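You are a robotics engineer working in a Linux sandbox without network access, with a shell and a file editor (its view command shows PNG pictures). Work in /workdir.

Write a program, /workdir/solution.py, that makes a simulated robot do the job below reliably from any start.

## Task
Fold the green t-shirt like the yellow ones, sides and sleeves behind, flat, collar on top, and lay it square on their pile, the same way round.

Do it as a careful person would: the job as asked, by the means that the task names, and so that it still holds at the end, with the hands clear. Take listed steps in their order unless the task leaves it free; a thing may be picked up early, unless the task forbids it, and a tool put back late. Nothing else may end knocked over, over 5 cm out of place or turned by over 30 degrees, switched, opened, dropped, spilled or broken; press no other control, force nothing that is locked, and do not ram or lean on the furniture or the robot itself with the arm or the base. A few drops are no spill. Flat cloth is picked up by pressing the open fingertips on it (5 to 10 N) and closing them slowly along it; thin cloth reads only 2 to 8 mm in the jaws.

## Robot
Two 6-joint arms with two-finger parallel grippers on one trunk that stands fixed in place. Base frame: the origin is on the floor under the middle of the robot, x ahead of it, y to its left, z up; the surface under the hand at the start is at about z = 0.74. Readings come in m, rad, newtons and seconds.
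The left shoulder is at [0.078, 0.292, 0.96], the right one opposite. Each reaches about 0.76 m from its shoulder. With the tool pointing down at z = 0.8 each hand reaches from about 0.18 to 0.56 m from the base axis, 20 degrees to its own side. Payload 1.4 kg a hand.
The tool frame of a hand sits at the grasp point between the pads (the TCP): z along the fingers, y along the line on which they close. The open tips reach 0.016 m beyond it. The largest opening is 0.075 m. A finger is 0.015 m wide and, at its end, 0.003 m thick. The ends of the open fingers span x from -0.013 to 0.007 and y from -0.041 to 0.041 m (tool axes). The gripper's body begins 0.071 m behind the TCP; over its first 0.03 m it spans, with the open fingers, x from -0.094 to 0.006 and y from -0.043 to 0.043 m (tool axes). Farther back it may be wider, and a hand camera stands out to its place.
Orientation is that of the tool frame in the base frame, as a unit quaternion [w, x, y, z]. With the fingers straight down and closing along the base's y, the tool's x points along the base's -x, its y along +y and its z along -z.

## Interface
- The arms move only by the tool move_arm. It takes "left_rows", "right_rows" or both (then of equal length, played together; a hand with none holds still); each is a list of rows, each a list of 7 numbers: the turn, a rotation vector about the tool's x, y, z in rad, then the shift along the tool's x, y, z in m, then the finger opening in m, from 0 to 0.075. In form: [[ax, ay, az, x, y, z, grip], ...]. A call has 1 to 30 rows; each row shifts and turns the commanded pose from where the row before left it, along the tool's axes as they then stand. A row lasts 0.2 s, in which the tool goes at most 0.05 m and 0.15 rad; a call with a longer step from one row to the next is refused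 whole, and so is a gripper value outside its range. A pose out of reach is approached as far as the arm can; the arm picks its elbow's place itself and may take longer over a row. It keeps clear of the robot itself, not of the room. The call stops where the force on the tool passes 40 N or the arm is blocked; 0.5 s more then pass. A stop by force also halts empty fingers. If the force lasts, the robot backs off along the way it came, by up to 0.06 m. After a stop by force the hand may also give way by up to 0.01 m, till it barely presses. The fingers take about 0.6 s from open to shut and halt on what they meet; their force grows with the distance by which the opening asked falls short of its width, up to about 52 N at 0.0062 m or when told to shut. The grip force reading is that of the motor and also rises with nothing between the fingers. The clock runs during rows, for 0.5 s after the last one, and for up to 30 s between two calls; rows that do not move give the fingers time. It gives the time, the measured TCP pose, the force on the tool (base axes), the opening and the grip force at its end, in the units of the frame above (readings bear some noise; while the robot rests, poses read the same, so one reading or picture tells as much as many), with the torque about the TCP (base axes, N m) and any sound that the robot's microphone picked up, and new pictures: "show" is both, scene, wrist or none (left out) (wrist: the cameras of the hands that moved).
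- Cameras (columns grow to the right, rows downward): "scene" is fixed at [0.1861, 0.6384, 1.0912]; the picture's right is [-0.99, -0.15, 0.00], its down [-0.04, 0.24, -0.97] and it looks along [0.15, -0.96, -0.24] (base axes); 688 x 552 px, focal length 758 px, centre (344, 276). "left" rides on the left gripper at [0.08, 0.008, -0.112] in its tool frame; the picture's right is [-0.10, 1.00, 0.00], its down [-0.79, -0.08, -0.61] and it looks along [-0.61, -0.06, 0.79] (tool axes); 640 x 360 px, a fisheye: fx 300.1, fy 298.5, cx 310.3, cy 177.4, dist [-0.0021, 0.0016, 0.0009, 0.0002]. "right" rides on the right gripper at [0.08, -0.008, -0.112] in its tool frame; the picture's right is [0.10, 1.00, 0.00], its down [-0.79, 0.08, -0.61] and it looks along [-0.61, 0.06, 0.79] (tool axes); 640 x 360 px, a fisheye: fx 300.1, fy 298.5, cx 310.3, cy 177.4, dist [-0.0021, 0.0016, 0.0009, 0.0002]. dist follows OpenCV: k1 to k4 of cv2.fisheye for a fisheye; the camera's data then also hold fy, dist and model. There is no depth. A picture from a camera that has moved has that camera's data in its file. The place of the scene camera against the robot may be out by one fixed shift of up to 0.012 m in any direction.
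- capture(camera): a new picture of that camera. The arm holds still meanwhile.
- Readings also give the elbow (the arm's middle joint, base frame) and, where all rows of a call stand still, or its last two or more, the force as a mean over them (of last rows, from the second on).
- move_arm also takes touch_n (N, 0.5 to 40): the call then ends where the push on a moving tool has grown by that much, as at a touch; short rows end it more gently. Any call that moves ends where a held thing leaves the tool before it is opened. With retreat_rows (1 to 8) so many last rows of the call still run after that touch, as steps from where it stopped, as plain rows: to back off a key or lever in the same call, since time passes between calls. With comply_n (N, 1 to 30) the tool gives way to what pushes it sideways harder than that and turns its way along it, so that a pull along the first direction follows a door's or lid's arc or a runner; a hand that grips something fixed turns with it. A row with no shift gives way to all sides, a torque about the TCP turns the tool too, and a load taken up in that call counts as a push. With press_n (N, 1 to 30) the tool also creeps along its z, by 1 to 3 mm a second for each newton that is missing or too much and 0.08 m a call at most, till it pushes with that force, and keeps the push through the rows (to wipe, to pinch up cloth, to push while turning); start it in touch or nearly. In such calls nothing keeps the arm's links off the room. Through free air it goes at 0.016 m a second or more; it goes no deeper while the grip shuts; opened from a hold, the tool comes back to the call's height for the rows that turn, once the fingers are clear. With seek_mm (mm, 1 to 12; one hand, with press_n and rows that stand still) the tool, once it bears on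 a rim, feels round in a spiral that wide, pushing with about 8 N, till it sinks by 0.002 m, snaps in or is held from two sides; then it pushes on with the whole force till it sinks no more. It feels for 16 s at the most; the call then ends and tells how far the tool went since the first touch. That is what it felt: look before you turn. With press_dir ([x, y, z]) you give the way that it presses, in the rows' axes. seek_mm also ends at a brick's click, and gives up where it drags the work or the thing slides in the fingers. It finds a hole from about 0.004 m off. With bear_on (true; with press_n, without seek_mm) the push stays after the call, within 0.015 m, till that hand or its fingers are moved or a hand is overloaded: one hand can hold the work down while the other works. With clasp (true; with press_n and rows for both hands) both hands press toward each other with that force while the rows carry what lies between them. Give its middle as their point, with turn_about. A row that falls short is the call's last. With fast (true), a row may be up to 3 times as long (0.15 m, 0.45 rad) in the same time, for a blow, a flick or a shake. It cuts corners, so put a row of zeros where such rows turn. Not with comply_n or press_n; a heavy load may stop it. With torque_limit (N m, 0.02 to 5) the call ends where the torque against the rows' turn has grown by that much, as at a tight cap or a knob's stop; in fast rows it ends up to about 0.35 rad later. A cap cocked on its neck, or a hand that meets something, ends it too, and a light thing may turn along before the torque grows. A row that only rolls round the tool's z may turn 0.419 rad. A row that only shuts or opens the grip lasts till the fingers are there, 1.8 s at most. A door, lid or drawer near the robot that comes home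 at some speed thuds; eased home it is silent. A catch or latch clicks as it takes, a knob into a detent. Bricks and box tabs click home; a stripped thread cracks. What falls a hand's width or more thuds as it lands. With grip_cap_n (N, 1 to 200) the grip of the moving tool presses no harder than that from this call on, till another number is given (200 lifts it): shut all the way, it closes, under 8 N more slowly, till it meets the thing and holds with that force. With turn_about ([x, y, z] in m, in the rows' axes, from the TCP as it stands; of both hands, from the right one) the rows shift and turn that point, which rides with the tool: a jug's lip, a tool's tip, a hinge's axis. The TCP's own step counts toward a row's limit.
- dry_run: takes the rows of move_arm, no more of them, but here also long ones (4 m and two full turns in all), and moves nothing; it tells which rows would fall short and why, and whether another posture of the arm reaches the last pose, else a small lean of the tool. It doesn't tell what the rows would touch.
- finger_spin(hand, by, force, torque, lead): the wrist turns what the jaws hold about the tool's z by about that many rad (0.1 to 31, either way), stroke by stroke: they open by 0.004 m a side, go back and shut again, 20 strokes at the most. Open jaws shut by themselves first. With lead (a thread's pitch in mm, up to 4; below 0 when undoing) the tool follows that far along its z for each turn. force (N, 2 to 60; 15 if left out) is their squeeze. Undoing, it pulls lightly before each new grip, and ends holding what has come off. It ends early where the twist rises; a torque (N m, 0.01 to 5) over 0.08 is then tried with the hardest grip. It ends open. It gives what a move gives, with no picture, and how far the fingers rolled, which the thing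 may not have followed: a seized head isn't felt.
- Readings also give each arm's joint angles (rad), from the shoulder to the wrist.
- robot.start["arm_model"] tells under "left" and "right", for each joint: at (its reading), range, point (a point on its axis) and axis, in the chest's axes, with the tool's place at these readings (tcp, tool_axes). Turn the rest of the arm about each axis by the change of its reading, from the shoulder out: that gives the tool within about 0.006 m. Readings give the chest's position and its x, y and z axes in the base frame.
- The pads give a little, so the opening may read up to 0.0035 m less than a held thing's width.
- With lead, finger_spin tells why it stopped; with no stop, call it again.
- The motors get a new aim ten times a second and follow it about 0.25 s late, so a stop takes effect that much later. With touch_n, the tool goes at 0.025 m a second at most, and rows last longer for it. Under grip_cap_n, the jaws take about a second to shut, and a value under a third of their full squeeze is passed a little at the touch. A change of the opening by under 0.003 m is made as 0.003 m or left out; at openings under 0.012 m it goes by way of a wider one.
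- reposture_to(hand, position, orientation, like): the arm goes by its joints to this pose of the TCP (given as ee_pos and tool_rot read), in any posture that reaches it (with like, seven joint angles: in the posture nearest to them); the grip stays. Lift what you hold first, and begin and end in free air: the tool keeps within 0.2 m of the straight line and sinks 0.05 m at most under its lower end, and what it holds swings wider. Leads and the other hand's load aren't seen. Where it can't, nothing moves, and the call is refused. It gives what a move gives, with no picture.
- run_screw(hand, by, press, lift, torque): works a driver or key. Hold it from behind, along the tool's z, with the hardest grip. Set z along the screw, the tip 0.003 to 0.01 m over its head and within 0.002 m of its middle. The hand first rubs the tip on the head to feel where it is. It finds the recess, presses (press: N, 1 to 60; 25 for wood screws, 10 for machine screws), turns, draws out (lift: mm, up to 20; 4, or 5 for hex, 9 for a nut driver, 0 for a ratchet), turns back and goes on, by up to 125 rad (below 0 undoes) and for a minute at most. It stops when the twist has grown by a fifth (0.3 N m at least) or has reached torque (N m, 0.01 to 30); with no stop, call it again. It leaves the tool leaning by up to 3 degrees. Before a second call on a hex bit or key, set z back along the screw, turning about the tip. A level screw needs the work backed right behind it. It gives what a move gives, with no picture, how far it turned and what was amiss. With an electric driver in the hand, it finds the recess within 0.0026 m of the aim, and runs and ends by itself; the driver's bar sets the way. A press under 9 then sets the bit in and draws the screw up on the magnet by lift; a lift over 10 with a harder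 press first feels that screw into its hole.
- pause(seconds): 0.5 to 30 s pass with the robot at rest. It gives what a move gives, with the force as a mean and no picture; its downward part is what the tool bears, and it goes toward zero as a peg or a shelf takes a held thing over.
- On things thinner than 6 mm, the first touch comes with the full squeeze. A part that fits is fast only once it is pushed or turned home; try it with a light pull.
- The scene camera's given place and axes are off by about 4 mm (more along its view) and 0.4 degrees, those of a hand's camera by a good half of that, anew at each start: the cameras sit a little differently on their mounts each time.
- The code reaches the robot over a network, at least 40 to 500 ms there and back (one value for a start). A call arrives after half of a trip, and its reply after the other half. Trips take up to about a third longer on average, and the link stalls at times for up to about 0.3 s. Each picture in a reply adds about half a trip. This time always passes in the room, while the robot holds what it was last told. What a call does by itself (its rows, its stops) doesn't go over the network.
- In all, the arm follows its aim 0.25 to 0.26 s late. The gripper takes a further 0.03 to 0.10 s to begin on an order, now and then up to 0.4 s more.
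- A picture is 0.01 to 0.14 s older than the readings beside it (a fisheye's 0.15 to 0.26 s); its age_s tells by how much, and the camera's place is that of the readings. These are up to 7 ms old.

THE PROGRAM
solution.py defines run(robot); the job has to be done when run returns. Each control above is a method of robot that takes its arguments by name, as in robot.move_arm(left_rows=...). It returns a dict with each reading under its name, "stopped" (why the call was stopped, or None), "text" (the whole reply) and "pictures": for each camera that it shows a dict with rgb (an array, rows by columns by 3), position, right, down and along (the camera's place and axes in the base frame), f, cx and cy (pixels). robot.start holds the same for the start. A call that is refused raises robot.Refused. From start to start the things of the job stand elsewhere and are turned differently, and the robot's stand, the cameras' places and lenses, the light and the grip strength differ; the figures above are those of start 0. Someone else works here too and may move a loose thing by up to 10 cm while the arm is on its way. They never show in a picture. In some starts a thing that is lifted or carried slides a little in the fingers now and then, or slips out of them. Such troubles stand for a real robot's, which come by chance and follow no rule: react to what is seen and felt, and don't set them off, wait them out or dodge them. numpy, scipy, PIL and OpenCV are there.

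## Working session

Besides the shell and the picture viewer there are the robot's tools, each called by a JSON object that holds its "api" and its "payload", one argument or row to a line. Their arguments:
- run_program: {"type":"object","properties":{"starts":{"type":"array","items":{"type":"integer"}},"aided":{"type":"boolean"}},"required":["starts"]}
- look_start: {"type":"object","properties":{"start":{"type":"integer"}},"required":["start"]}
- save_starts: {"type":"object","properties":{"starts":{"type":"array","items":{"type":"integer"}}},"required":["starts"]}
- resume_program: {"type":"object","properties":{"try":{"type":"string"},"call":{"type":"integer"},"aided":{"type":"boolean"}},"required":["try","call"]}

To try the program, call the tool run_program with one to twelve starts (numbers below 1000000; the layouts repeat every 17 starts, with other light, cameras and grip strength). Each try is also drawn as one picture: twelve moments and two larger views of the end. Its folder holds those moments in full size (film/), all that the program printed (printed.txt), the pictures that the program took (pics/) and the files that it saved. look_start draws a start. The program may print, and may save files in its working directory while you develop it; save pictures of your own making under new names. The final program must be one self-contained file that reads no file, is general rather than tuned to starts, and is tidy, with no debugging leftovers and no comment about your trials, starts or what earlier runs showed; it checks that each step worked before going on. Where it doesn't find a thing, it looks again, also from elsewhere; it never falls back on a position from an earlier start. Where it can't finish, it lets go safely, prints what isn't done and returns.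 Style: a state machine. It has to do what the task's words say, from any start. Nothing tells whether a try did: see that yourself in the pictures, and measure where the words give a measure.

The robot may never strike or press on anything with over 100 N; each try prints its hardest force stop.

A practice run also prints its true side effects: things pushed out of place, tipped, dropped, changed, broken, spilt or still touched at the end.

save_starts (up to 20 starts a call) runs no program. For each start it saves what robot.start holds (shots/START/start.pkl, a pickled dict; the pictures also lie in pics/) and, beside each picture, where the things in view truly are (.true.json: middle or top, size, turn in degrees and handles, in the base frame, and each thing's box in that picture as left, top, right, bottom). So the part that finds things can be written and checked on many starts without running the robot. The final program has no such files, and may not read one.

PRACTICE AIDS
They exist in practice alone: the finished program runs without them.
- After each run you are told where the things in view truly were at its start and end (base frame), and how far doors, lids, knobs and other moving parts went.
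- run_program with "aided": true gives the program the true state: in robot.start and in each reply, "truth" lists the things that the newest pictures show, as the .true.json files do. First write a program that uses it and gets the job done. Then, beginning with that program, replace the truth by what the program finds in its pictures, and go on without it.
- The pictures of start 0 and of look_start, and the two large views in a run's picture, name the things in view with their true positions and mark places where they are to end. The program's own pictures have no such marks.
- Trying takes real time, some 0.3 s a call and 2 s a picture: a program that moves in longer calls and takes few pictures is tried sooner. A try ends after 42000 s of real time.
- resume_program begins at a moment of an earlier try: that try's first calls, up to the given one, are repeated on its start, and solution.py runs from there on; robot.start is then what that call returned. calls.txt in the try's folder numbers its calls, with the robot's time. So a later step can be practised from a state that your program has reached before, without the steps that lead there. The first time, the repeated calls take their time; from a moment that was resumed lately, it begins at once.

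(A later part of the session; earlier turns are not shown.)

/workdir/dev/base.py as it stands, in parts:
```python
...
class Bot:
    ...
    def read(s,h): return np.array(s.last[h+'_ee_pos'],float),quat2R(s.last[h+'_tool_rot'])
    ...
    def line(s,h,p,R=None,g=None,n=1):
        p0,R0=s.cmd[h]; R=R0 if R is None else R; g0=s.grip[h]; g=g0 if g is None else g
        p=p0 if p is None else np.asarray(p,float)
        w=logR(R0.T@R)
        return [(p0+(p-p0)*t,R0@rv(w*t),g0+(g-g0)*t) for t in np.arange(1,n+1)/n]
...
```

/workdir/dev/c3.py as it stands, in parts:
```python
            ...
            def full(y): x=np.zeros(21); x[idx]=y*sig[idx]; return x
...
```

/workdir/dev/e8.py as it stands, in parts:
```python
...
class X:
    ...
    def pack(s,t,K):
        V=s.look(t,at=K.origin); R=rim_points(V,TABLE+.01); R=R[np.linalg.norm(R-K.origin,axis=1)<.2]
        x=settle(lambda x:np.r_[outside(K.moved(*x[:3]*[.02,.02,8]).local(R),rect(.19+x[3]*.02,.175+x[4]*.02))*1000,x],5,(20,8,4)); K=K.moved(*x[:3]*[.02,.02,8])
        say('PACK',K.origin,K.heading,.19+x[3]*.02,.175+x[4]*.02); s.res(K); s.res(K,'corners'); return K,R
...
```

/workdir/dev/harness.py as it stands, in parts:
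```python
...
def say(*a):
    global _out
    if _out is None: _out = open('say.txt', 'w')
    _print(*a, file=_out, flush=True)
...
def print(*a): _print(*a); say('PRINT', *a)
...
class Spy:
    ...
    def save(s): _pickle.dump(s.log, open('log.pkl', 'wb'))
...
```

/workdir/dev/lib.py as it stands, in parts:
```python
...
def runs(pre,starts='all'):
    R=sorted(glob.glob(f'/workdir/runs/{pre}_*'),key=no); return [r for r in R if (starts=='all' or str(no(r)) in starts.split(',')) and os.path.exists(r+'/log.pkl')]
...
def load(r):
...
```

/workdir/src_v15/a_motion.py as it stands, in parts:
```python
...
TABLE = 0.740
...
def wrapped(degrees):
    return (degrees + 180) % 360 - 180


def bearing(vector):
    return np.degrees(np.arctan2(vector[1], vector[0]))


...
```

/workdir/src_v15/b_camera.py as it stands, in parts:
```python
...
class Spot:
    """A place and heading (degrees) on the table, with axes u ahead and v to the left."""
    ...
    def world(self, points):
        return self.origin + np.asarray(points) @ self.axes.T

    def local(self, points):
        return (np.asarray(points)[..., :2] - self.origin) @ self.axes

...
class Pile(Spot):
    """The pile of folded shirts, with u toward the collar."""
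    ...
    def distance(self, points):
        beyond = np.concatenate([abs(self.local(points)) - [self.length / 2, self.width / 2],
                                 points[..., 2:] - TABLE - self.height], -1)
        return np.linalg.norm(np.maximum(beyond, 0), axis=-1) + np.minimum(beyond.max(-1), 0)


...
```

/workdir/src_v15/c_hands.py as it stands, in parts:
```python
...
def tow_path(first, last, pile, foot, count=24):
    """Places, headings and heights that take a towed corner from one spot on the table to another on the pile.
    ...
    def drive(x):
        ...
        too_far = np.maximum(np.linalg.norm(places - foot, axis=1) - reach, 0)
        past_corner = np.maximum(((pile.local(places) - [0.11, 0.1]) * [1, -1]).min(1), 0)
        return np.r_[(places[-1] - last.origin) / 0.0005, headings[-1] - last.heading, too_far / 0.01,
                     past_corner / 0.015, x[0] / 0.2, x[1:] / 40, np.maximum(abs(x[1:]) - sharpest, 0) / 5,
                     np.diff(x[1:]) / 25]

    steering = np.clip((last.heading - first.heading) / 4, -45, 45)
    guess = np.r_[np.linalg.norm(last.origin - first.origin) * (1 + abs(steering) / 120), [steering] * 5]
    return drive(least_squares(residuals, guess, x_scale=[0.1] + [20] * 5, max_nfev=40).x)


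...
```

View /workdir/dev/v.png

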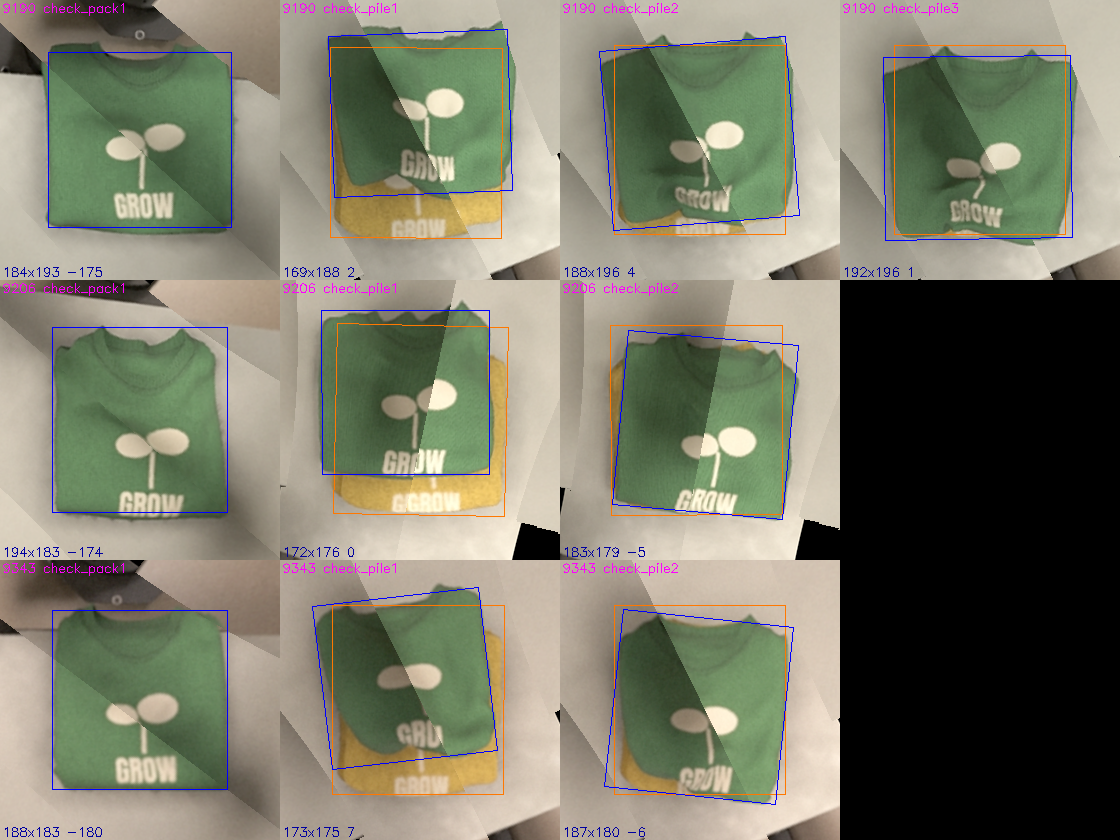

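View /workdir/dev/v2.png

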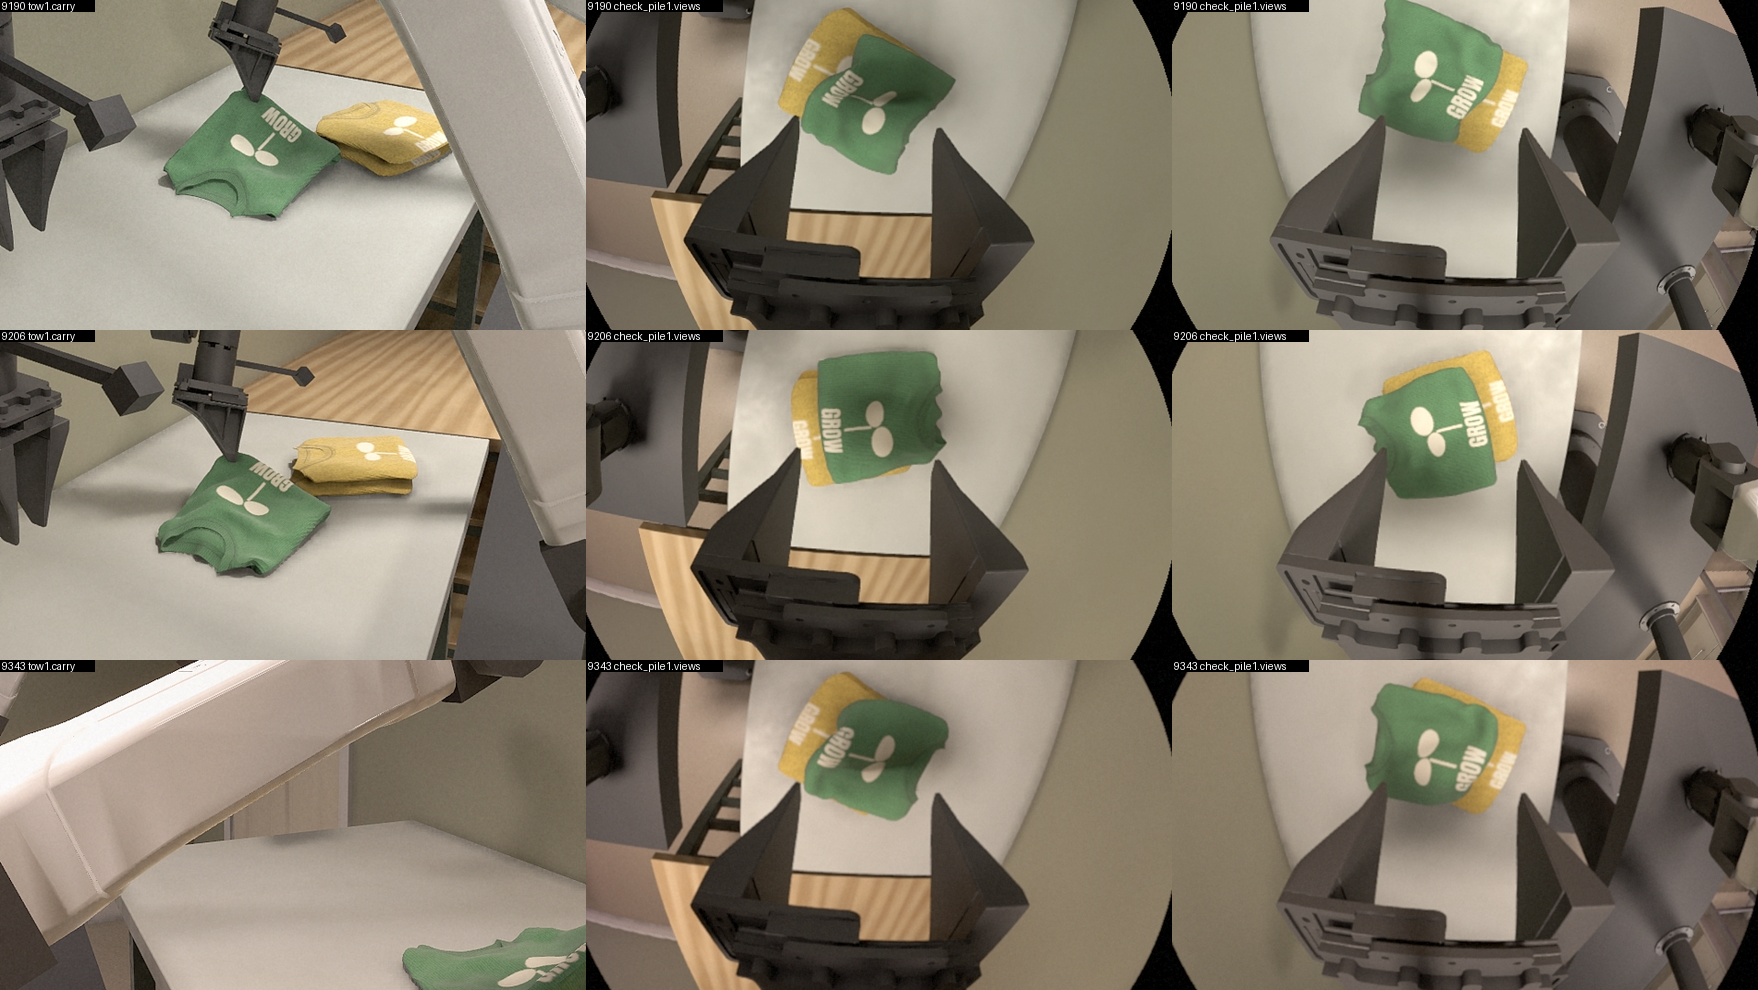

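```bash
cd /workdir/dev && cat > c36.py <<'EOF'
from lib import *
exec(open('/workdir/src/c_hands.py').read())
from PIL import Image
P=[(.371,-.377,6),(.322,-.475,7),(.356,-.458,8),(.494,-.439,11),(.327,-.398,14),(.414,-.454,27),(.31,-.442,-9),(.379,-.352,27),(.373,-.429,-8),(.39,-.284,20),(.418,-.289,-20),(.362,-.458,-35),(.306,-.401,12),(.437,-.449,13),(.488,-.454,-24),(.39,-.432,37),(.476,-.484,-4)]
L,b=load(runs('021')[0]); foot=b.arms['right'].foot; print(foot)
ims=[]
cases=[(i,None) for i in (0,3,7,9,10,11,14,15)]+[(10,.06),(10,.10),(9,.06),(9,.1)]
for i,y in cases:
    pile=Pile(*P[i]); pack=Spot(.338 if i==10 else .33,y or (.024 if i==10 else 0),178)
    held=np.array([-.08,-.072]); turning=wrapped(pile.heading-pack.heading+90)-90
    first=Spot(*pack.world(held),pack.heading+bearing(held)); last=Spot(*pile.world(held+[.042,0]),first.heading+turning)
    pl,hd,hi=tow_path(first,last,pile,foot)
    im=np.full((420,440,3),255,np.uint8); px=lambda q:np.c_[(.2-np.atleast_2d(q)[:,1])/.002,(.85-np.atleast_2d(q)[:,0])/.002].astype(np.int32)
    B=np.array([[-1,-1],[1,-1],[1,1],[-1,1]])/2
    cv2.fillPoly(im,[px(pile.world(B*[.199,.18]))],(240,210,80)); hit=None; prev=None
    for k,(p,h,z) in enumerate(zip(pl,hd,hi)):
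        S=Spot(*p,h); r=np.array([-.094,.09])-held; r=Spot(0,0,bearing(held)).local(r); r=r*np.sqrt(max(1-(z-.02)**2/(r@r),.05)); f=S.world(r)
        cv2.circle(im,px(p)[0].tolist(),int(1+z*30),(255,0,0),1); cv2.circle(im,px(f)[0].tolist(),2,(0,0,255),-1)
        if k%3==0: cv2.line(im,px(p)[0].tolist(),px(f)[0].tolist(),(0,160,0))
        if hit is None and pile.distance(np.r_[f,TABLE])<0: hit=(k,round(z,3),pile.local(f).round(3),(pile.local(f)-pile.local(prev)).round(3))
        prev=f
    print(i,y,hit); cv2.putText(im,f'{i} {y}',(2,12),0,.5,(0,0,0)); ims.append(im)
Image.fromarray(np.vstack([np.hstack(ims[i:i+4]) for i in range(0,len(ims),4)])).save('v.png')
EOF
OMP_NUM_THREADS=1 python c36.py
```

```text
[ 0.06 -0.3 ]
0 None (20, np.float64(0.145), array([0.015, 0.084]), array([-0.012, -0.015]))
3 None (20, np.float64(0.145), array([0.012, 0.08 ]), array([-0.011, -0.017]))
7 None (20, np.float64(0.145), array([0.02, 0.09]), array([-0.014, -0.013]))
9 None (18, np.float64(0.145), array([0.023, 0.088]), array([-0.008, -0.008]))
10 None (17, np.float64(0.145), array([0.016, 0.083]), array([-0.003, -0.012]))
11 None (19, np.float64(0.145), array([0.016, 0.088]), array([-0.004, -0.021]))
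14 None (19, np.float64(0.145), array([0.014, 0.082]), array([-0.004, -0.019]))
15 None (21, np.float64(0.145), array([0.016, 0.089]), array([-0.021, -0.018]))
10 0.06 (18, np.float64(0.145), array([0.018, 0.088]), array([-0.005, -0.015]))
10 0.1 (18, np.float64(0.145), array([0.012, 0.082]), array([-0.003, -0.017]))
9 0.06 (20, np.float64(0.145), array([0.014, 0.083]), array([-0.012, -0.013]))
9 0.1 (21, np.float64(0.145), array([0.006, 0.077]), array([-0.016, -0.015]))
```

View /workdir/dev/v.png

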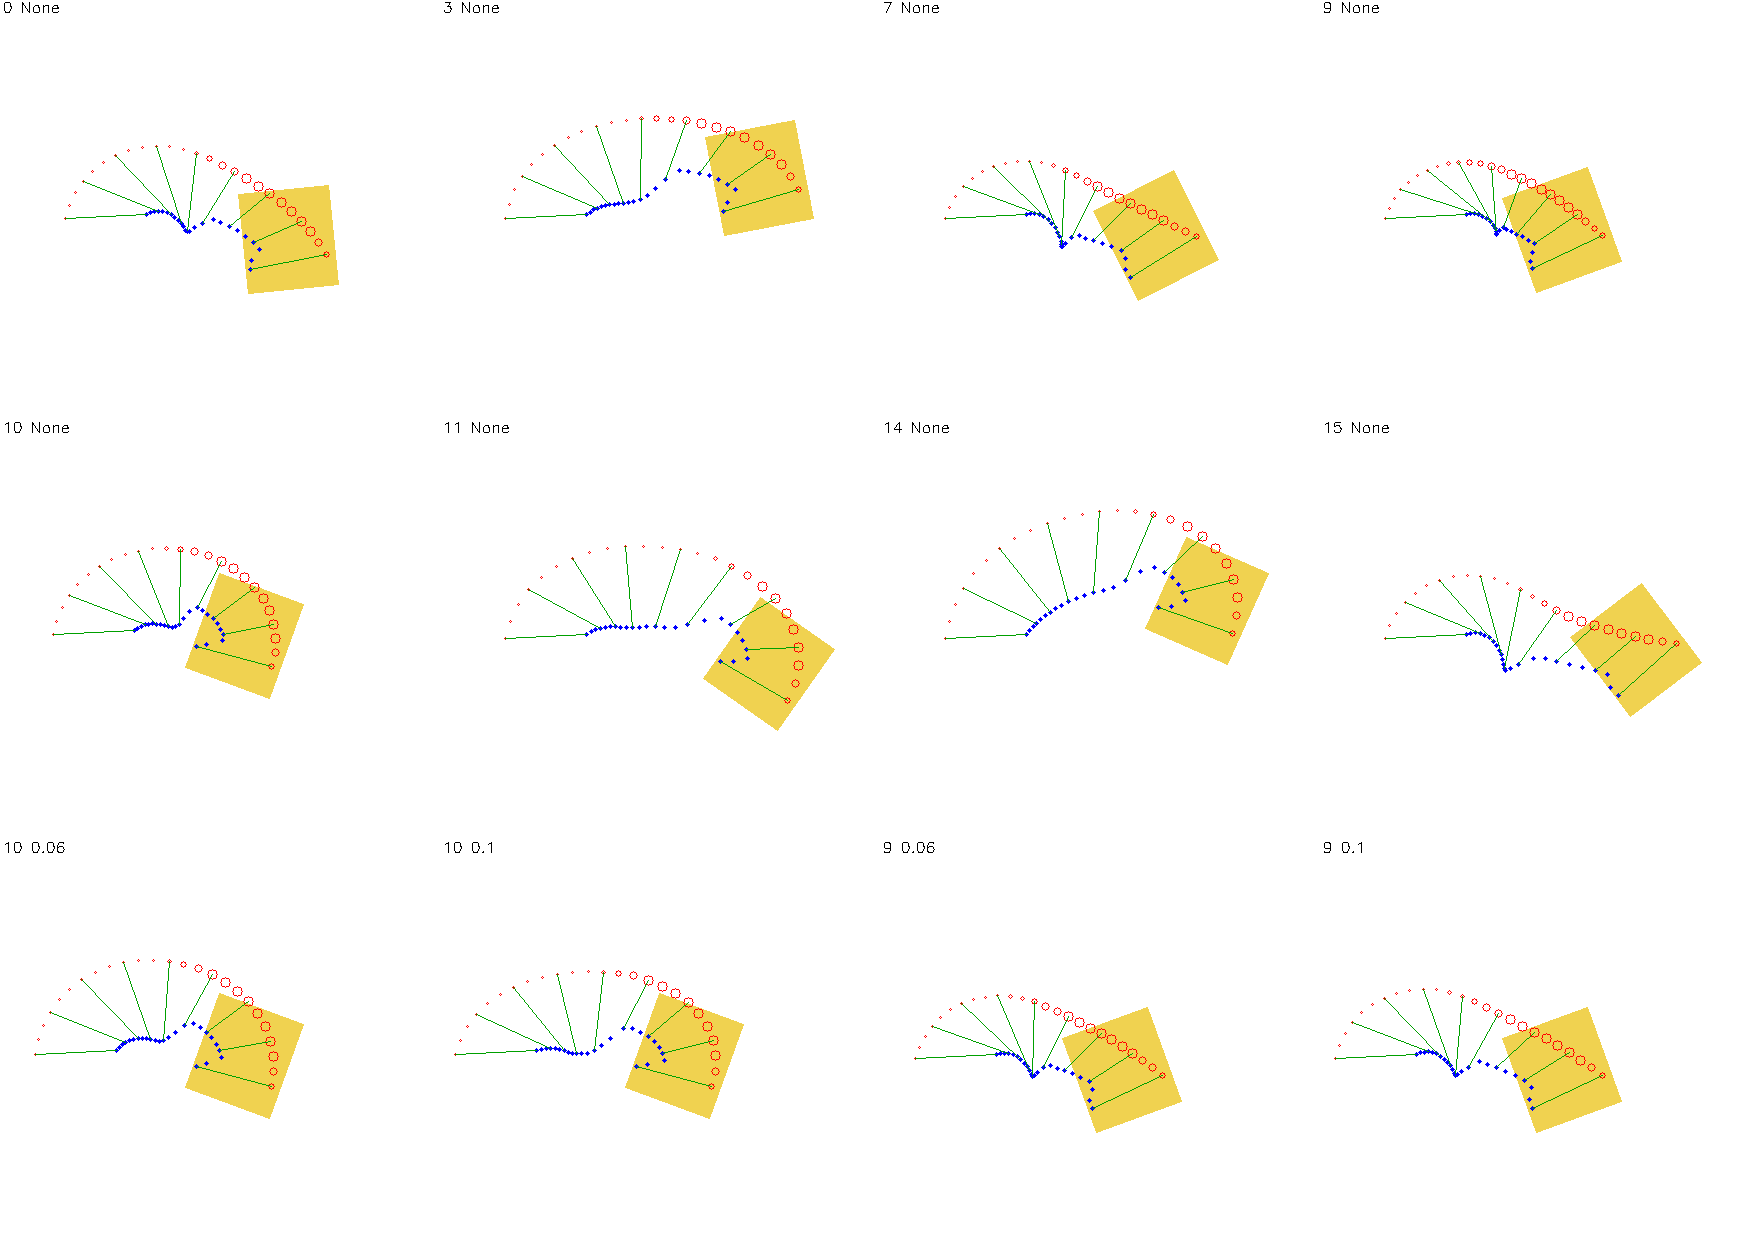

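```bash
cd /workdir/dev && cat > c37.py <<'EOF'
import re,glob,numpy as np
rows=[]
for r in sorted(glob.glob('/workdir/runs/01[89]_*')+glob.glob('/workdir/runs/02*')):
    try: T=open(r+'/say.txt').read()
    except: continue
    n=int(r.split('start')[1]); out=[]
    for t in ('check_pack1','check_pile1','check_pile\d'):
        m=re.findall(r'RES '+t+r'.views \S+ (\S+) cor (.*)',T)
        if not m: break
        z,c=m[-1]; c=np.array(eval(c))[:4]; f=c[(c@[-1,1,0]).argmax()]; h=c[(c@[-1,-1,0]).argmax()]; g=c[(c@[1,1,0]).argmax()]; d=c[(c@[1,-1,0]).argmax()]
        out.append(f'top {float(z)*1000-(740 if "pack" in t else 781):3.0f} fold {np.linalg.norm((f-h)[:2]):3.0f} diag {np.linalg.norm((f-d)[:2]):3.0f}/{np.linalg.norm((h-g)[:2]):3.0f} free {f[0]:4d},{f[1]:4d}')
    rows.append((n%17,r.split('/')[-1],' | '.join(out)))
for x in sorted(rows): print(*x)
EOF
python c37.py
```

```text
0 019_start7276 top  42 fold 191 diag 260/253 free  -78,  82 | top  36 fold 178 diag 254/259 free  -55,  92 | top  32 fold 177 diag 264/260 free  -91,  89
0 020_start8211 top  36 fold 174 diag 247/240 free  -79,  90 | top  36 fold 167 diag 246/236 free  -43,  92 | top  35 fold 160 diag 244/236 free  -85,  87
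1 018_start6240 top  40 fold 162 diag 248/237 free  -93,  81 | top  39 fold 148 diag 235/233 free  -64,  74 | top  39 fold 140 diag 238/237 free  -91,  80
1 019_start7226 top  40 fold 169 diag 238/258 free  -70,  94 | top  34 fold 165 diag 242/248 free  -52,  79 | top  31 fold 164 diag 245/243 free  -87,  86
1 021_start9215 top  34 fold 184 diag 248/241 free  -85,  93 | top  30 fold 166 diag 253/226 free  -57,  93 | top  31 fold 165 diag 251/233 free  -91,  86
2 018_start6224 top  35 fold 157 diag 243/242 free  -98,  72 | top  33 fold 144 diag 237/232 free  -70,  76 | top  35 fold 141 diag 235/232 free  -92,  79
2 020_start8230 top  38 fold 170 diag 251/234 free  -74,  90 | top  35 fold 159 diag 249/229 free  -66,  86 | top  40 fold 150 diag 244/234 free  -97,  82
3 018_start6259 top  36 fold 161 diag 233/234 free  -97,  81 | top  33 fold 163 diag 239/233 free  -52,  98 | top  34 fold 155 diag 234/249 free -100,  82
3 020_start8248 top  38 fold 171 diag 240/250 free  -86,  65 | top  37 fold 154 diag 239/239 free  -51,  87 | top  37 fold 144 diag 237/241 free  -98,  76
4 018_start6175 top  32 fold 183 diag 249/243 free  -87, 100 | top  32 fold 168 diag 250/237 free  -60,  86 | top  41 fold 162 diag 241/248 free  -83,  87
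4 020_start8266 top  43 fold 169 diag 243/225 free  -71,  87 | top  40 fold 148 diag 231/230 free  -36,  78 | top  41 fold 154 diag 238/228 free  -90,  89
4 021_start9303 top  37 fold 178 diag 240/245 free  -72,  84 | top  36 fold 168 diag 237/235 free  -40,  91 | top  35 fold 165 diag 244/237 free  -78,  88
5 019_start7298 top  37 fold 171 diag 245/252 free  -89,  81 | top  36 fold 153 diag 241/243 free  -48,  89 | top  37 fold 155 diag 239/240 free  -85,  80
5 020_start8199 top  33 fold 179 diag 236/244 free  -86,  73 | top  32 fold 160 diag 242/231 free  -52,  94 | top  37 fold 158 diag 236/236 free  -89,  88
6 018_start6279 top  35 fold 163 diag 234/237 free  -87,  69 | top  34 fold 158 diag 231/233 free  -59,  83 | top  33 fold 152 diag 230/237 free  -99,  84
6 020_start8285 top  38 fold 178 diag 238/239 free  -61,  92 | top  35 fold 164 diag 229/224 free  -24,  83 | top  31 fold 164 diag 247/231 free  -69,  92
6 021_start9237 top  39 fold 164 diag 229/238 free  -85,  64 | top  38 fold 156 diag 232/232 free  -54,  84 | top  40 fold 152 diag 229/232 free  -79,  85
7 019_start7317 top  36 fold 171 diag 240/251 free  -87,  72 | top  33 fold 151 diag 233/244 free  -75,  81 | top  33 fold 158 diag 235/245 free  -96,  81
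7 021_start9255 top  45 fold 180 diag 240/238 free  -77,  86 | top  39 fold 175 diag 244/236 free  -53,  96 | top  37 fold 172 diag 243/241 free  -89,  92
8 019_start7335 top  44 fold 172 diag 237/237 free  -76,  75 | top  41 fold 161 diag 236/232 free  -52,  75 | top  39 fold 156 diag 242/234 free  -86,  87
8 021_start9290 top  35 fold 170 diag 233/242 free  -81,  82 | top  33 fold 156 diag 229/233 free  -59,  80 | top  31 fold 156 diag 235/231 free  -92,  84
9 018_start6129 top  53 fold 136 diag 215/225 free  -92,  62 | top  48 fold 139 diag 221/223 free  -65,  72 | top  47 fold 140 diag 220/230 free  -97,  70
9 019_start7149 top  34 fold 183 diag 250/247 free  -87,  84 | top  33 fold 173 diag 248/237 free  -80,  92 | top  33 fold 172 diag 249/240 free  -89,  87
9 019_start7166 top  33 fold 179 diag 245/252 free  -83,  89 | top  30 fold 163 diag 248/249 free  -96,  79 | top  32 fold 165 diag 249/246 free -103,  82
9 019_start7183 top  33 fold 156 diag 249/237 free  -93,  81 | top  36 fold 140 diag 240/228 free  -49,  89 | top  32 fold 138 diag 242/231 free  -88,  81
9 019_start7200 top  39 fold 178 diag 246/246 free  -75,  91 | top  39 fold 150 diag 237/243 free  -78,  87 | top  37 fold 162 diag 239/246 free  -91,  85
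9 021_start9206 top  41 fold 172 diag 230/240 free  -86,  72 | top  39 fold 170 diag 227/234 free  -49, 104 | top  40 fold 167 diag 227/242 free  -80,  89
10 018_start6300 top  35 fold 160 diag 245/235 free  -92,  79 | top  45 fold 135 diag 223/226 free  -55,  69 | top  40 fold 145 diag 233/228 free  -93,  69
10 019_start7252 top  34 fold 171 diag 256/256 free  -78,  74 | top  39 fold 150 diag 231/242 free  -42,  73 | top  35 fold 151 diag 247/252 free  -97,  76
10 020_start8170 top  43 fold 177 diag 234/240 free  -68,  87 | top  38 fold 162 diag 229/228 free  -28,  91 | top  38 fold 160 diag 234/238 free  -76,  81
10 020_start8187 top  38 fold 160 diag 231/255 free  -87,  63 | top  42 fold 156 diag 214/242 free  -41,  79 | top  37 fold 158 diag 226/250 free  -77,  73
10 021_start9190 top  36 fold 189 diag 251/263 free  -72,  89 | top  48 fold 150 diag 230/245 free  -37,  66 | top  42 fold 160 diag 243/248 free  -92,  87
10 021_start9343 top  39 fold 172 diag 238/245 free  -77,  73 | top  59 fold 138 diag 200/231 free  -41,  62 | top  49 fold 146 diag 209/237 free  -68,  67
11 018_start6318 top  46 fold 161 diag 238/236 free  -91,  81 | top  45 fold 136 diag 215/225 free  -52,  64 | top  40 fold 148 diag 224/239 free  -84,  68
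11 020_start8307 top  41 fold 172 diag 231/241 free  -79,  73 | top  33 fold 157 diag 234/227 free  -46,  90 | top  36 fold 147 diag 231/241 free  -87,  71
12 018_start6200 top  33 fold 168 diag 244/246 free  -89,  84 | top  32 fold 159 diag 243/239 free  -74,  80 | top  32 fold 158 diag 239/234 free -104,  91
12 020_start8325 top  42 fold 183 diag 240/261 free  -84,  78 | top  34 fold 183 diag 245/256 free  -65,  89 | top  35 fold 175 diag 246/256 free  -82,  81
12 021_start9277 top  40 fold 160 diag 230/227 free  -87,  80 | top  37 fold 146 diag 231/226 free  -41,  87 | top  37 fold 148 diag 235/226 free  -87,  81
13 020_start8343 top  33 fold 183 diag 238/243 free  -72,  97 | top  33 fold 173 diag 245/228 free  -30,  96 | top  34 fold 169 diag 253/238 free  -85,  91
13 021_start9380 top  35 fold 170 diag 233/250 free  -94,  70 | top  33 fold 152 diag 230/236 free  -47,  87 | top  39 fold 146 diag 231/235 free -102,  72
14 018_start6151 top  41 fold 146 diag 223/231 free  -85,  79 | top  33 fold 151 diag 224/219 free  -11,  91 | top  36 fold 146 diag 219/227 free  -64,  81
14 019_start7273 top  37 fold 165 diag 240/241 free  -79,  79 | top  36 fold 152 diag 228/234 free  -31,  84 | top  35 fold 144 diag 227/237 free  -78,  74
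14 021_start9330 top  38 fold 181 diag 242/252 free  -86,  86 | top  31 fold 172 diag 248/234 free  -39,  92 | top  32 fold 167 diag 254/236 free  -95,  85
15 018_start6220 top  55 fold 168 diag 232/242 free  -82,  70 | top  49 fold 153 diag 236/238 free  -57,  83 | top  48 fold 149 diag 237/238 free  -89,  82
15 019_start7223 top  39 fold 183 diag 250/242 free  -69,  99 | top  36 fold 166 diag 253/230 free  -52,  96 | top  37 fold 169 diag 252/229 free  -99,  80
15 021_start9365 top  36 fold 179 diag 243/245 free  -75,  83 | top  37 fold 167 diag 243/234 free  -49,  91 | top  37 fold 164 diag 243/234 free  -86,  89
16 018_start6170 top  42 fold 166 diag 232/241 free -101,  57 | top  33 fold 161 diag 234/234 free  -38,  85 | top  35 fold 156 diag 233/239 free  -91,  85
16 020_start8363 top  43 fold 168 diag 232/247 free  -82,  54 | top  37 fold 174 diag 238/252 free  -50,  93 | top  37 fold 167 diag 239/254 free  -86,  90/workdir/dev/c37.py:7: SyntaxWarning: invalid escape sequence '\d'
  for t in ('check_pack1','check_pile1','check_pile\d'):
```

```bash
cd /workdir/dev && python tags.py 4 300 '0[12][0189]' 6300,7252,8170,8187,9190,6318,8307,7273 'tow1.carry#0/scene/130,0,640,330' 'tow1.carry#-1/right/130,0,490,270'; cat > c38.py <<'EOF'
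from lib import *
src=open('/workdir/src/c_hands.py').read()
exec(src.replace("    return drive(least_squares(residuals, guess, x_scale=[0.1] + [20] * 5, max_nfev=40).x)","    x=least_squares(residuals, guess, x_scale=[0.1] + [20] * 5, max_nfev=40).x; print(x.round(2),end=' '); return drive(x)"))
P=[(.371,-.377,6),(.322,-.475,7),(.356,-.458,8),(.494,-.439,11),(.327,-.398,14),(.414,-.454,27),(.31,-.442,-9),(.379,-.352,27),(.373,-.429,-8),(.39,-.284,20),(.418,-.289,-20),(.362,-.458,-35),(.306,-.401,12),(.437,-.449,13),(.488,-.454,-24),(.39,-.432,37),(.476,-.484,-4)]
foot=np.array([.06,-.3])
for i in range(17):
    pile=Pile(*P[i]); pack=Spot(.338 if i==10 else .33,(.024 if i==10 else 0),178)
    held=np.array([-.08,-.072]); turning=wrapped(pile.heading-pack.heading+90)-90
    first=Spot(*pack.world(held),pack.heading+bearing(held)); last=Spot(*pile.world(held+[.042,0]),first.heading+turning)
    print(i,end=' '); pl,hd,hi=tow_path(first,last,pile,foot); print('reach',np.linalg.norm(pl-foot,axis=1).max().round(3),'umax',pile.local(pl)[:,0].max().round(3))
EOF
python c38.py
```

```text
(1726, 1200)
0 [  0.67 -52.67 -55.02 -52.17 -19.86 -17.18] reach 0.55 umax 0.214
1 [  0.8  -50.29 -51.48 -48.56 -12.17  -7.97] reach 0.56 umax 0.294
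2 [  0.75 -52.04 -52.75 -46.47 -13.38 -13.09] reach 0.554 umax 0.257
3 [  0.73 -49.96 -46.42 -33.09 -19.21 -25.02] reach 0.57 umax 0.165
4 [  0.69 -51.53 -57.99 -57.82 -17.75  -0.71] reach 0.549 umax 0.294
5 [  0.71 -51.18 -52.81 -50.4   -8.98  -5.71] reach 0.555 umax 0.31
6 [  0.8  -50.02 -50.77 -45.71 -18.21 -16.19] reach 0.561 umax 0.22
7 [  0.59 -56.18 -63.92 -59.47 -18.47  -2.61] reach 0.536 umax 0.271
8 [  0.8  -42.25 -48.95 -43.65 -20.58 -19.68] reach 0.583 umax 0.191
9 [  0.53 -56.77 -64.14 -58.9  -28.27 -14.78] reach 0.534 umax 0.204
10 [  0.68 -50.02 -50.13 -42.82 -32.07 -39.42] reach 0.581 umax 0.126
11 [  0.87 -50.77 -46.59 -28.78 -24.91 -36.44] reach 0.565 umax 0.121
12 [  0.71 -51.78 -58.41 -58.15 -17.92   1.1 ] reach 0.548 umax 0.305
13 [  0.73 -50.64 -50.8  -39.62 -15.76 -18.44] reach 0.56 umax 0.214
14 [  0.86 -46.84 -38.24 -26.48 -26.78 -37.81] reach 0.609 umax 0.119
15 [  0.67 -54.66 -60.42 -56.36  -6.46   4.01] reach 0.541 umax 0.357
16 [  0.83 -46.61 -41.95 -30.18 -20.86 -26.63] reach 0.591 umax 0.148
```

View /workdir/dev/v.png

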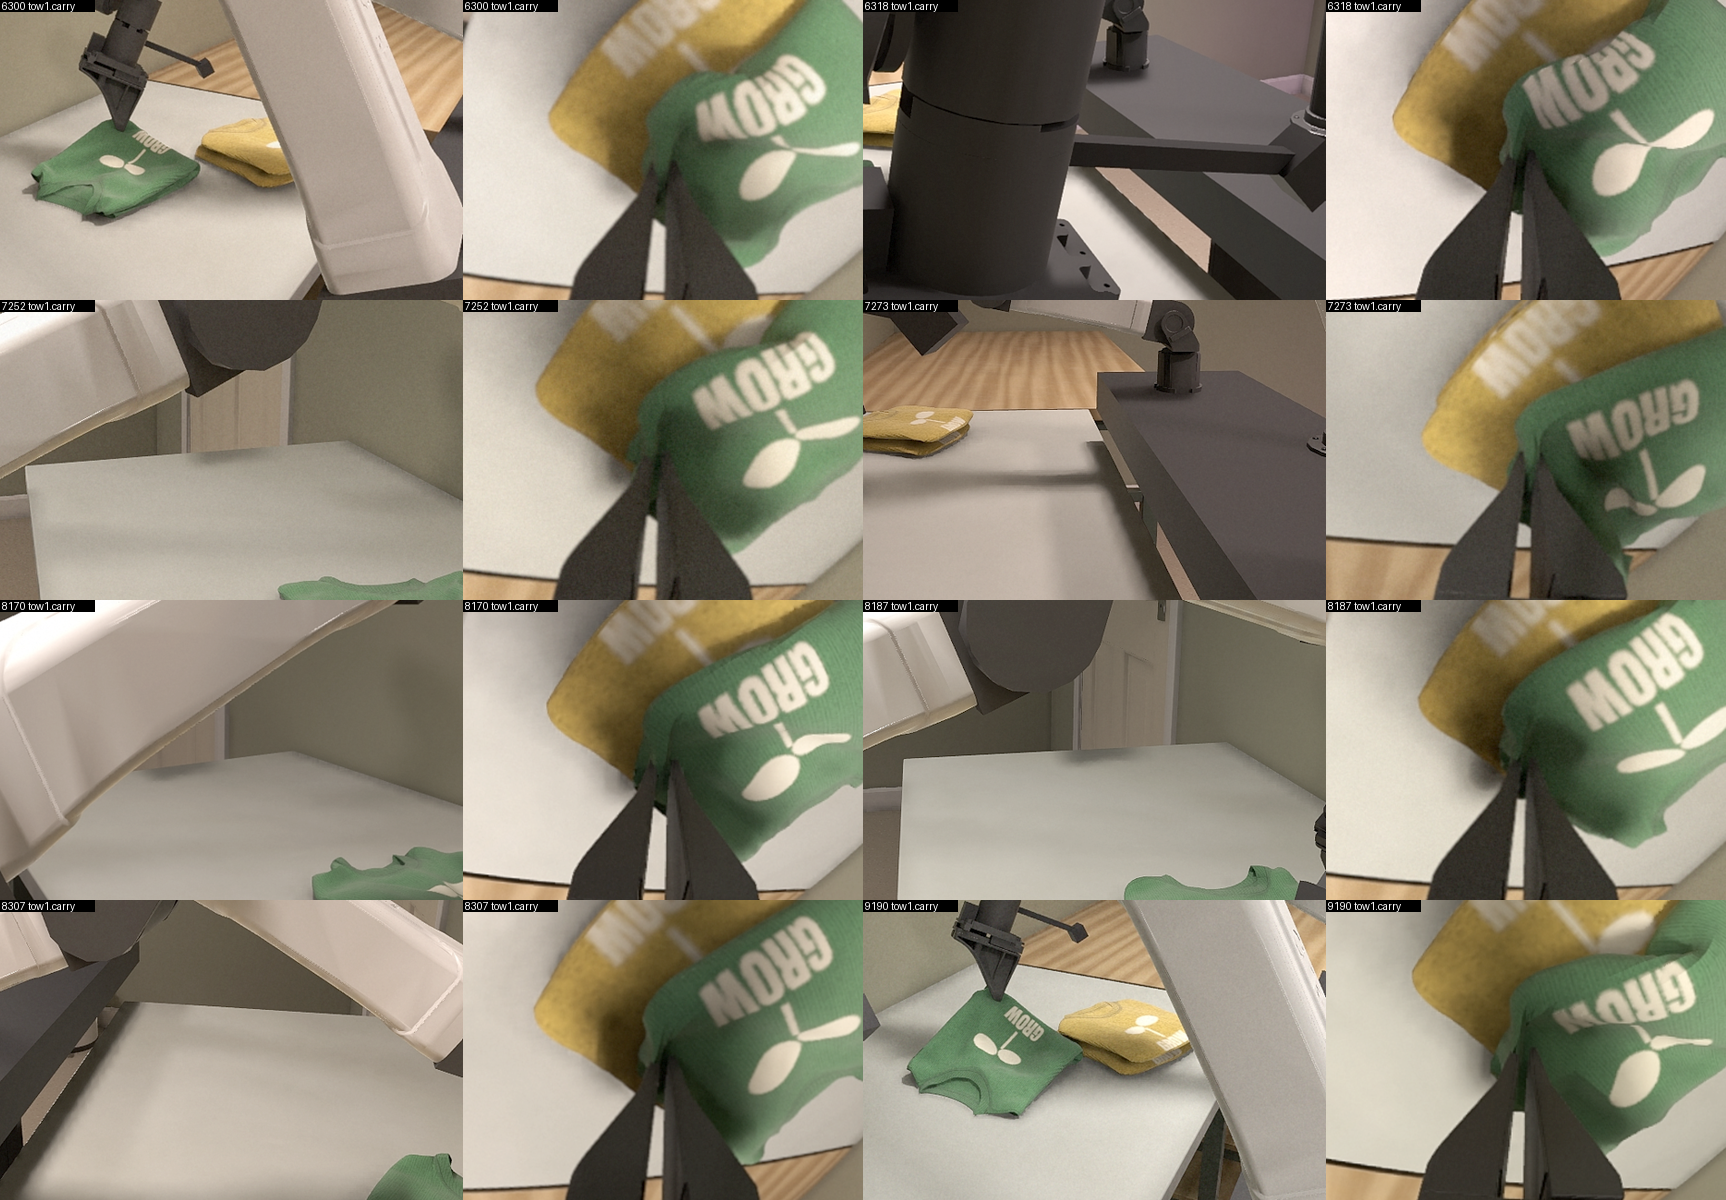

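```bash
cd /workdir/dev && cat > c38.py <<'EOF'
from lib import *
src=open('/workdir/src/c_hands.py').read()
src=src.replace("    return drive(least_squares(residuals, guess, x_scale=[0.1] + [20] * 5, max_nfev=40).x)","    x=least_squares(residuals, guess, x_scale=[0.1] + [20] * 5, max_nfev=40).x; print(x.round(2),end=' '); return drive(x)")
for a in sys.argv[1:]:
    o,n=a.split('=>'); assert o in src; src=src.replace(o,n)
exec(src)
P=[(.371,-.377,6),(.322,-.475,7),(.356,-.458,8),(.494,-.439,11),(.327,-.398,14),(.414,-.454,27),(.31,-.442,-9),(.379,-.352,27),(.373,-.429,-8),(.39,-.284,20),(.418,-.289,-20),(.362,-.458,-35),(.306,-.401,12),(.437,-.449,13),(.488,-.454,-24),(.39,-.432,37),(.476,-.484,-4)]
foot=np.array([.06,-.3])
for i in range(17):
    pile=Pile(*P[i]); pack=Spot(.338 if i==10 else .33,(.024 if i==10 else 0),178)
    held=np.array([-.08,-.072]); turning=wrapped(pile.heading-pack.heading+90)-90
    first=Spot(*pack.world(held),pack.heading+bearing(held)); last=Spot(*pile.world(held+[.042,0]),first.heading+turning)
    print(i,end=' '); pl,hd,hi=tow_path(first,last,pile,foot); print('reach',np.linalg.norm(pl-foot,axis=1).max().round(3),'xmax',pl[:,0].max().round(3),'umax',pile.local(pl)[:,0].max().round(3),'end',(pl[-1]-last.origin).round(4),round(hd[-1]-last.heading,1))
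EOF
python c38.py '0.61, 0.145, 50=>0.61, 0.145, np.array([52,54,50,26,20])'; echo; python c38.py '0.61, 0.145, 50=>0.61, 0.145, np.array([52,54,50,26,20])' 'past_corner / 0.015=>past_corner / 1.5'; cat top.py | head -8; python top.py 3 021 9190,9343,9330 0.1,0.95,-0.75,0.4,0.002 survey1.views
```

```text
0 [  0.66 -53.65 -56.83 -50.8  -19.13 -19.41] reach 0.546 xmax 0.552 umax 0.208 end [-0.  0.] 0.1
1 [  0.77 -54.21 -56.33 -44.55 -11.3  -12.7 ] reach 0.546 xmax 0.552 umax 0.273 end [-0.  0.] 0.1
2 [  0.74 -53.41 -55.5  -43.73 -13.69 -14.76] reach 0.548 xmax 0.557 umax 0.247 end [-0.  0.] 0.1
3 [  0.74 -48.97 -45.15 -33.54 -21.4  -21.3 ] reach 0.576 xmax 0.62 umax 0.172 end [-0.  0.] 0.3
4 [  0.67 -55.82 -61.7  -55.06 -16.32  -5.6 ] reach 0.539 xmax 0.534 umax 0.28 end [-0. -0.] 0.1
5 [  0.7  -52.57 -55.42 -47.78  -8.8   -7.69] reach 0.55 xmax 0.558 umax 0.303 end [-0.  0.] 0.2
6 [  0.8  -48.5  -53.42 -44.04 -18.12 -17.14] reach 0.561 xmax 0.573 umax 0.214 end [0. 0.] 0.2
7 [  0.58 -57.23 -65.69 -58.09 -17.64  -4.88] reach 0.534 xmax 0.522 umax 0.268 end [-0. -0.] 0.1
8 [  0.8  -42.25 -48.95 -43.65 -20.58 -19.68] reach 0.583 xmax 0.604 umax 0.191 end [0. 0.] 0.2
9 [  0.52 -57.63 -65.87 -57.79 -26.54 -18.15] reach 0.532 xmax 0.521 umax 0.201 end [-0. -0.] 0.0
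10 [  0.72 -41.43 -44.1  -49.39 -33.5  -28.12] reach 0.613 xmax 0.627 umax 0.146 end [-0.  0.] 0.6
11 [  0.95 -42.73 -38.92 -33.86 -28.15 -23.51] reach 0.611 xmax 0.656 umax 0.151 end [0. 0.] 0.4
12 [  0.7  -53.33 -60.77 -56.86 -16.94  -1.59] reach 0.544 xmax 0.541 umax 0.297 end [-0.  0.] 0.1
13 [  0.72 -52.16 -52.44 -37.42 -16.05 -19.72] reach 0.554 xmax 0.574 umax 0.206 end [-0.  0.] 0.2
14 [  0.87 -46.12 -39.71 -22.52 -31.68 -32.43] reach 0.614 xmax 0.674 umax 0.128 end [-0.  0.] 0.7
15 [  0.66 -55.82 -62.26 -54.93  -5.71   1.94] reach 0.538 xmax 0.533 umax 0.354 end [-0. -0.] 0.1
16 [  0.84 -45.93 -40.19 -30.21 -24.01 -21.77] reach 0.6 xmax 0.652 umax 0.159 end [-0.  0.] 0.3

0 [  0.67 -52.88 -55.15 -48.32 -25.94 -11.21] reach 0.549 xmax 0.559 umax 0.214 end [0. 0.] -0.0
1 [  0.78 -53.12 -54.95 -41.7  -18.12  -4.93] reach 0.549 xmax 0.559 umax 0.279 end [0. 0.] -0.0
2 [  0.75 -52.93 -54.65 -40.9  -19.66  -8.16] reach 0.55 xmax 0.561 umax 0.25 end [0. 0.] -0.0
3 [  0.73 -51.35 -44.95 -31.34 -23.67 -20.2 ] reach 0.571 xmax 0.62 umax 0.169 end [-0.  0.] 0.1
4 [  0.69 -53.72 -57.61 -52.34 -25.94   6.95] reach 0.545 xmax 0.548 umax 0.291 end [ 0. -0.] -0.2
5 [  0.7  -53.02 -55.04 -43.42 -16.59   0.01] reach 0.549 xmax 0.56 umax 0.302 end [0. 0.] -0.1
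6 [  0.78 -52.93 -54.46 -39.68 -22.51 -15.07] reach 0.55 xmax 0.561 umax 0.204 end [0. 0.] 0.0
7 [  0.6  -55.15 -61.05 -56.18 -28.03   9.17] reach 0.54 xmax 0.536 umax 0.276 end [ 0. -0.] -0.4
8 [  0.76 -52.46 -51.19 -36.3  -25.68 -20.26] reach 0.555 xmax 0.577 umax 0.169 end [0. 0.] 0.1
9 [  0.53 -56.46 -63.12 -58.21 -30.68 -12.25] reach 0.536 xmax 0.528 umax 0.206 end [ 0. -0.] -0.4
10 [  0.72 -42.61 -43.4  -48.87 -34.5  -27.4 ] reach 0.612 xmax 0.628 umax 0.148 end [-0. -0.] 0.3
11 [  0.93 -45.91 -38.57 -33.1  -29.02 -24.08] reach 0.602 xmax 0.648 umax 0.149 end [-0.  0.] 0.2
12 [  0.71 -53.69 -57.85 -52.76 -26.13   9.  ] reach 0.545 xmax 0.548 umax 0.302 end [ 0. -0.] -0.2
13 [  0.72 -52.45 -51.48 -35.4  -20.78 -14.57] reach 0.554 xmax 0.58 umax 0.208 end [0. 0.] 0.0
14 [  0.87 -46.52 -39.69 -22.08 -32.13 -32.21] reach 0.615 xmax 0.674 umax 0.129 end [-0. -0.] 0.6
15 [  0.68 -53.88 -57.64 -51.87 -17.81  17.11] reach 0.545 xmax 0.548 umax 0.36 end [ 0. -0.] -0.2
16 [  0.83 -49.07 -40.15 -27.77 -26.19 -21.21] reach 0.592 xmax 0.649 umax 0.157 end [-0.  0.] 0.1
from lib import *
from PIL import Image
# usage: top.py cols run starts x0,x1,y0,y1,res tag[/z] ...   (merged top view of both hand cameras)
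cols=int(sys.argv[1]); *box,res=map(float,sys.argv[4].split(',')); ims=[]
X,Y=np.meshgrid(np.arange(box[1],box[0],-res),np.arange(box[3],box[2],-res),indexing='ij')
for r in runs(sys.argv[2],sys.argv[3]):
    L,b=load(r)
    for a in sys.argv[5:]:
(425, 1725, 3)
```

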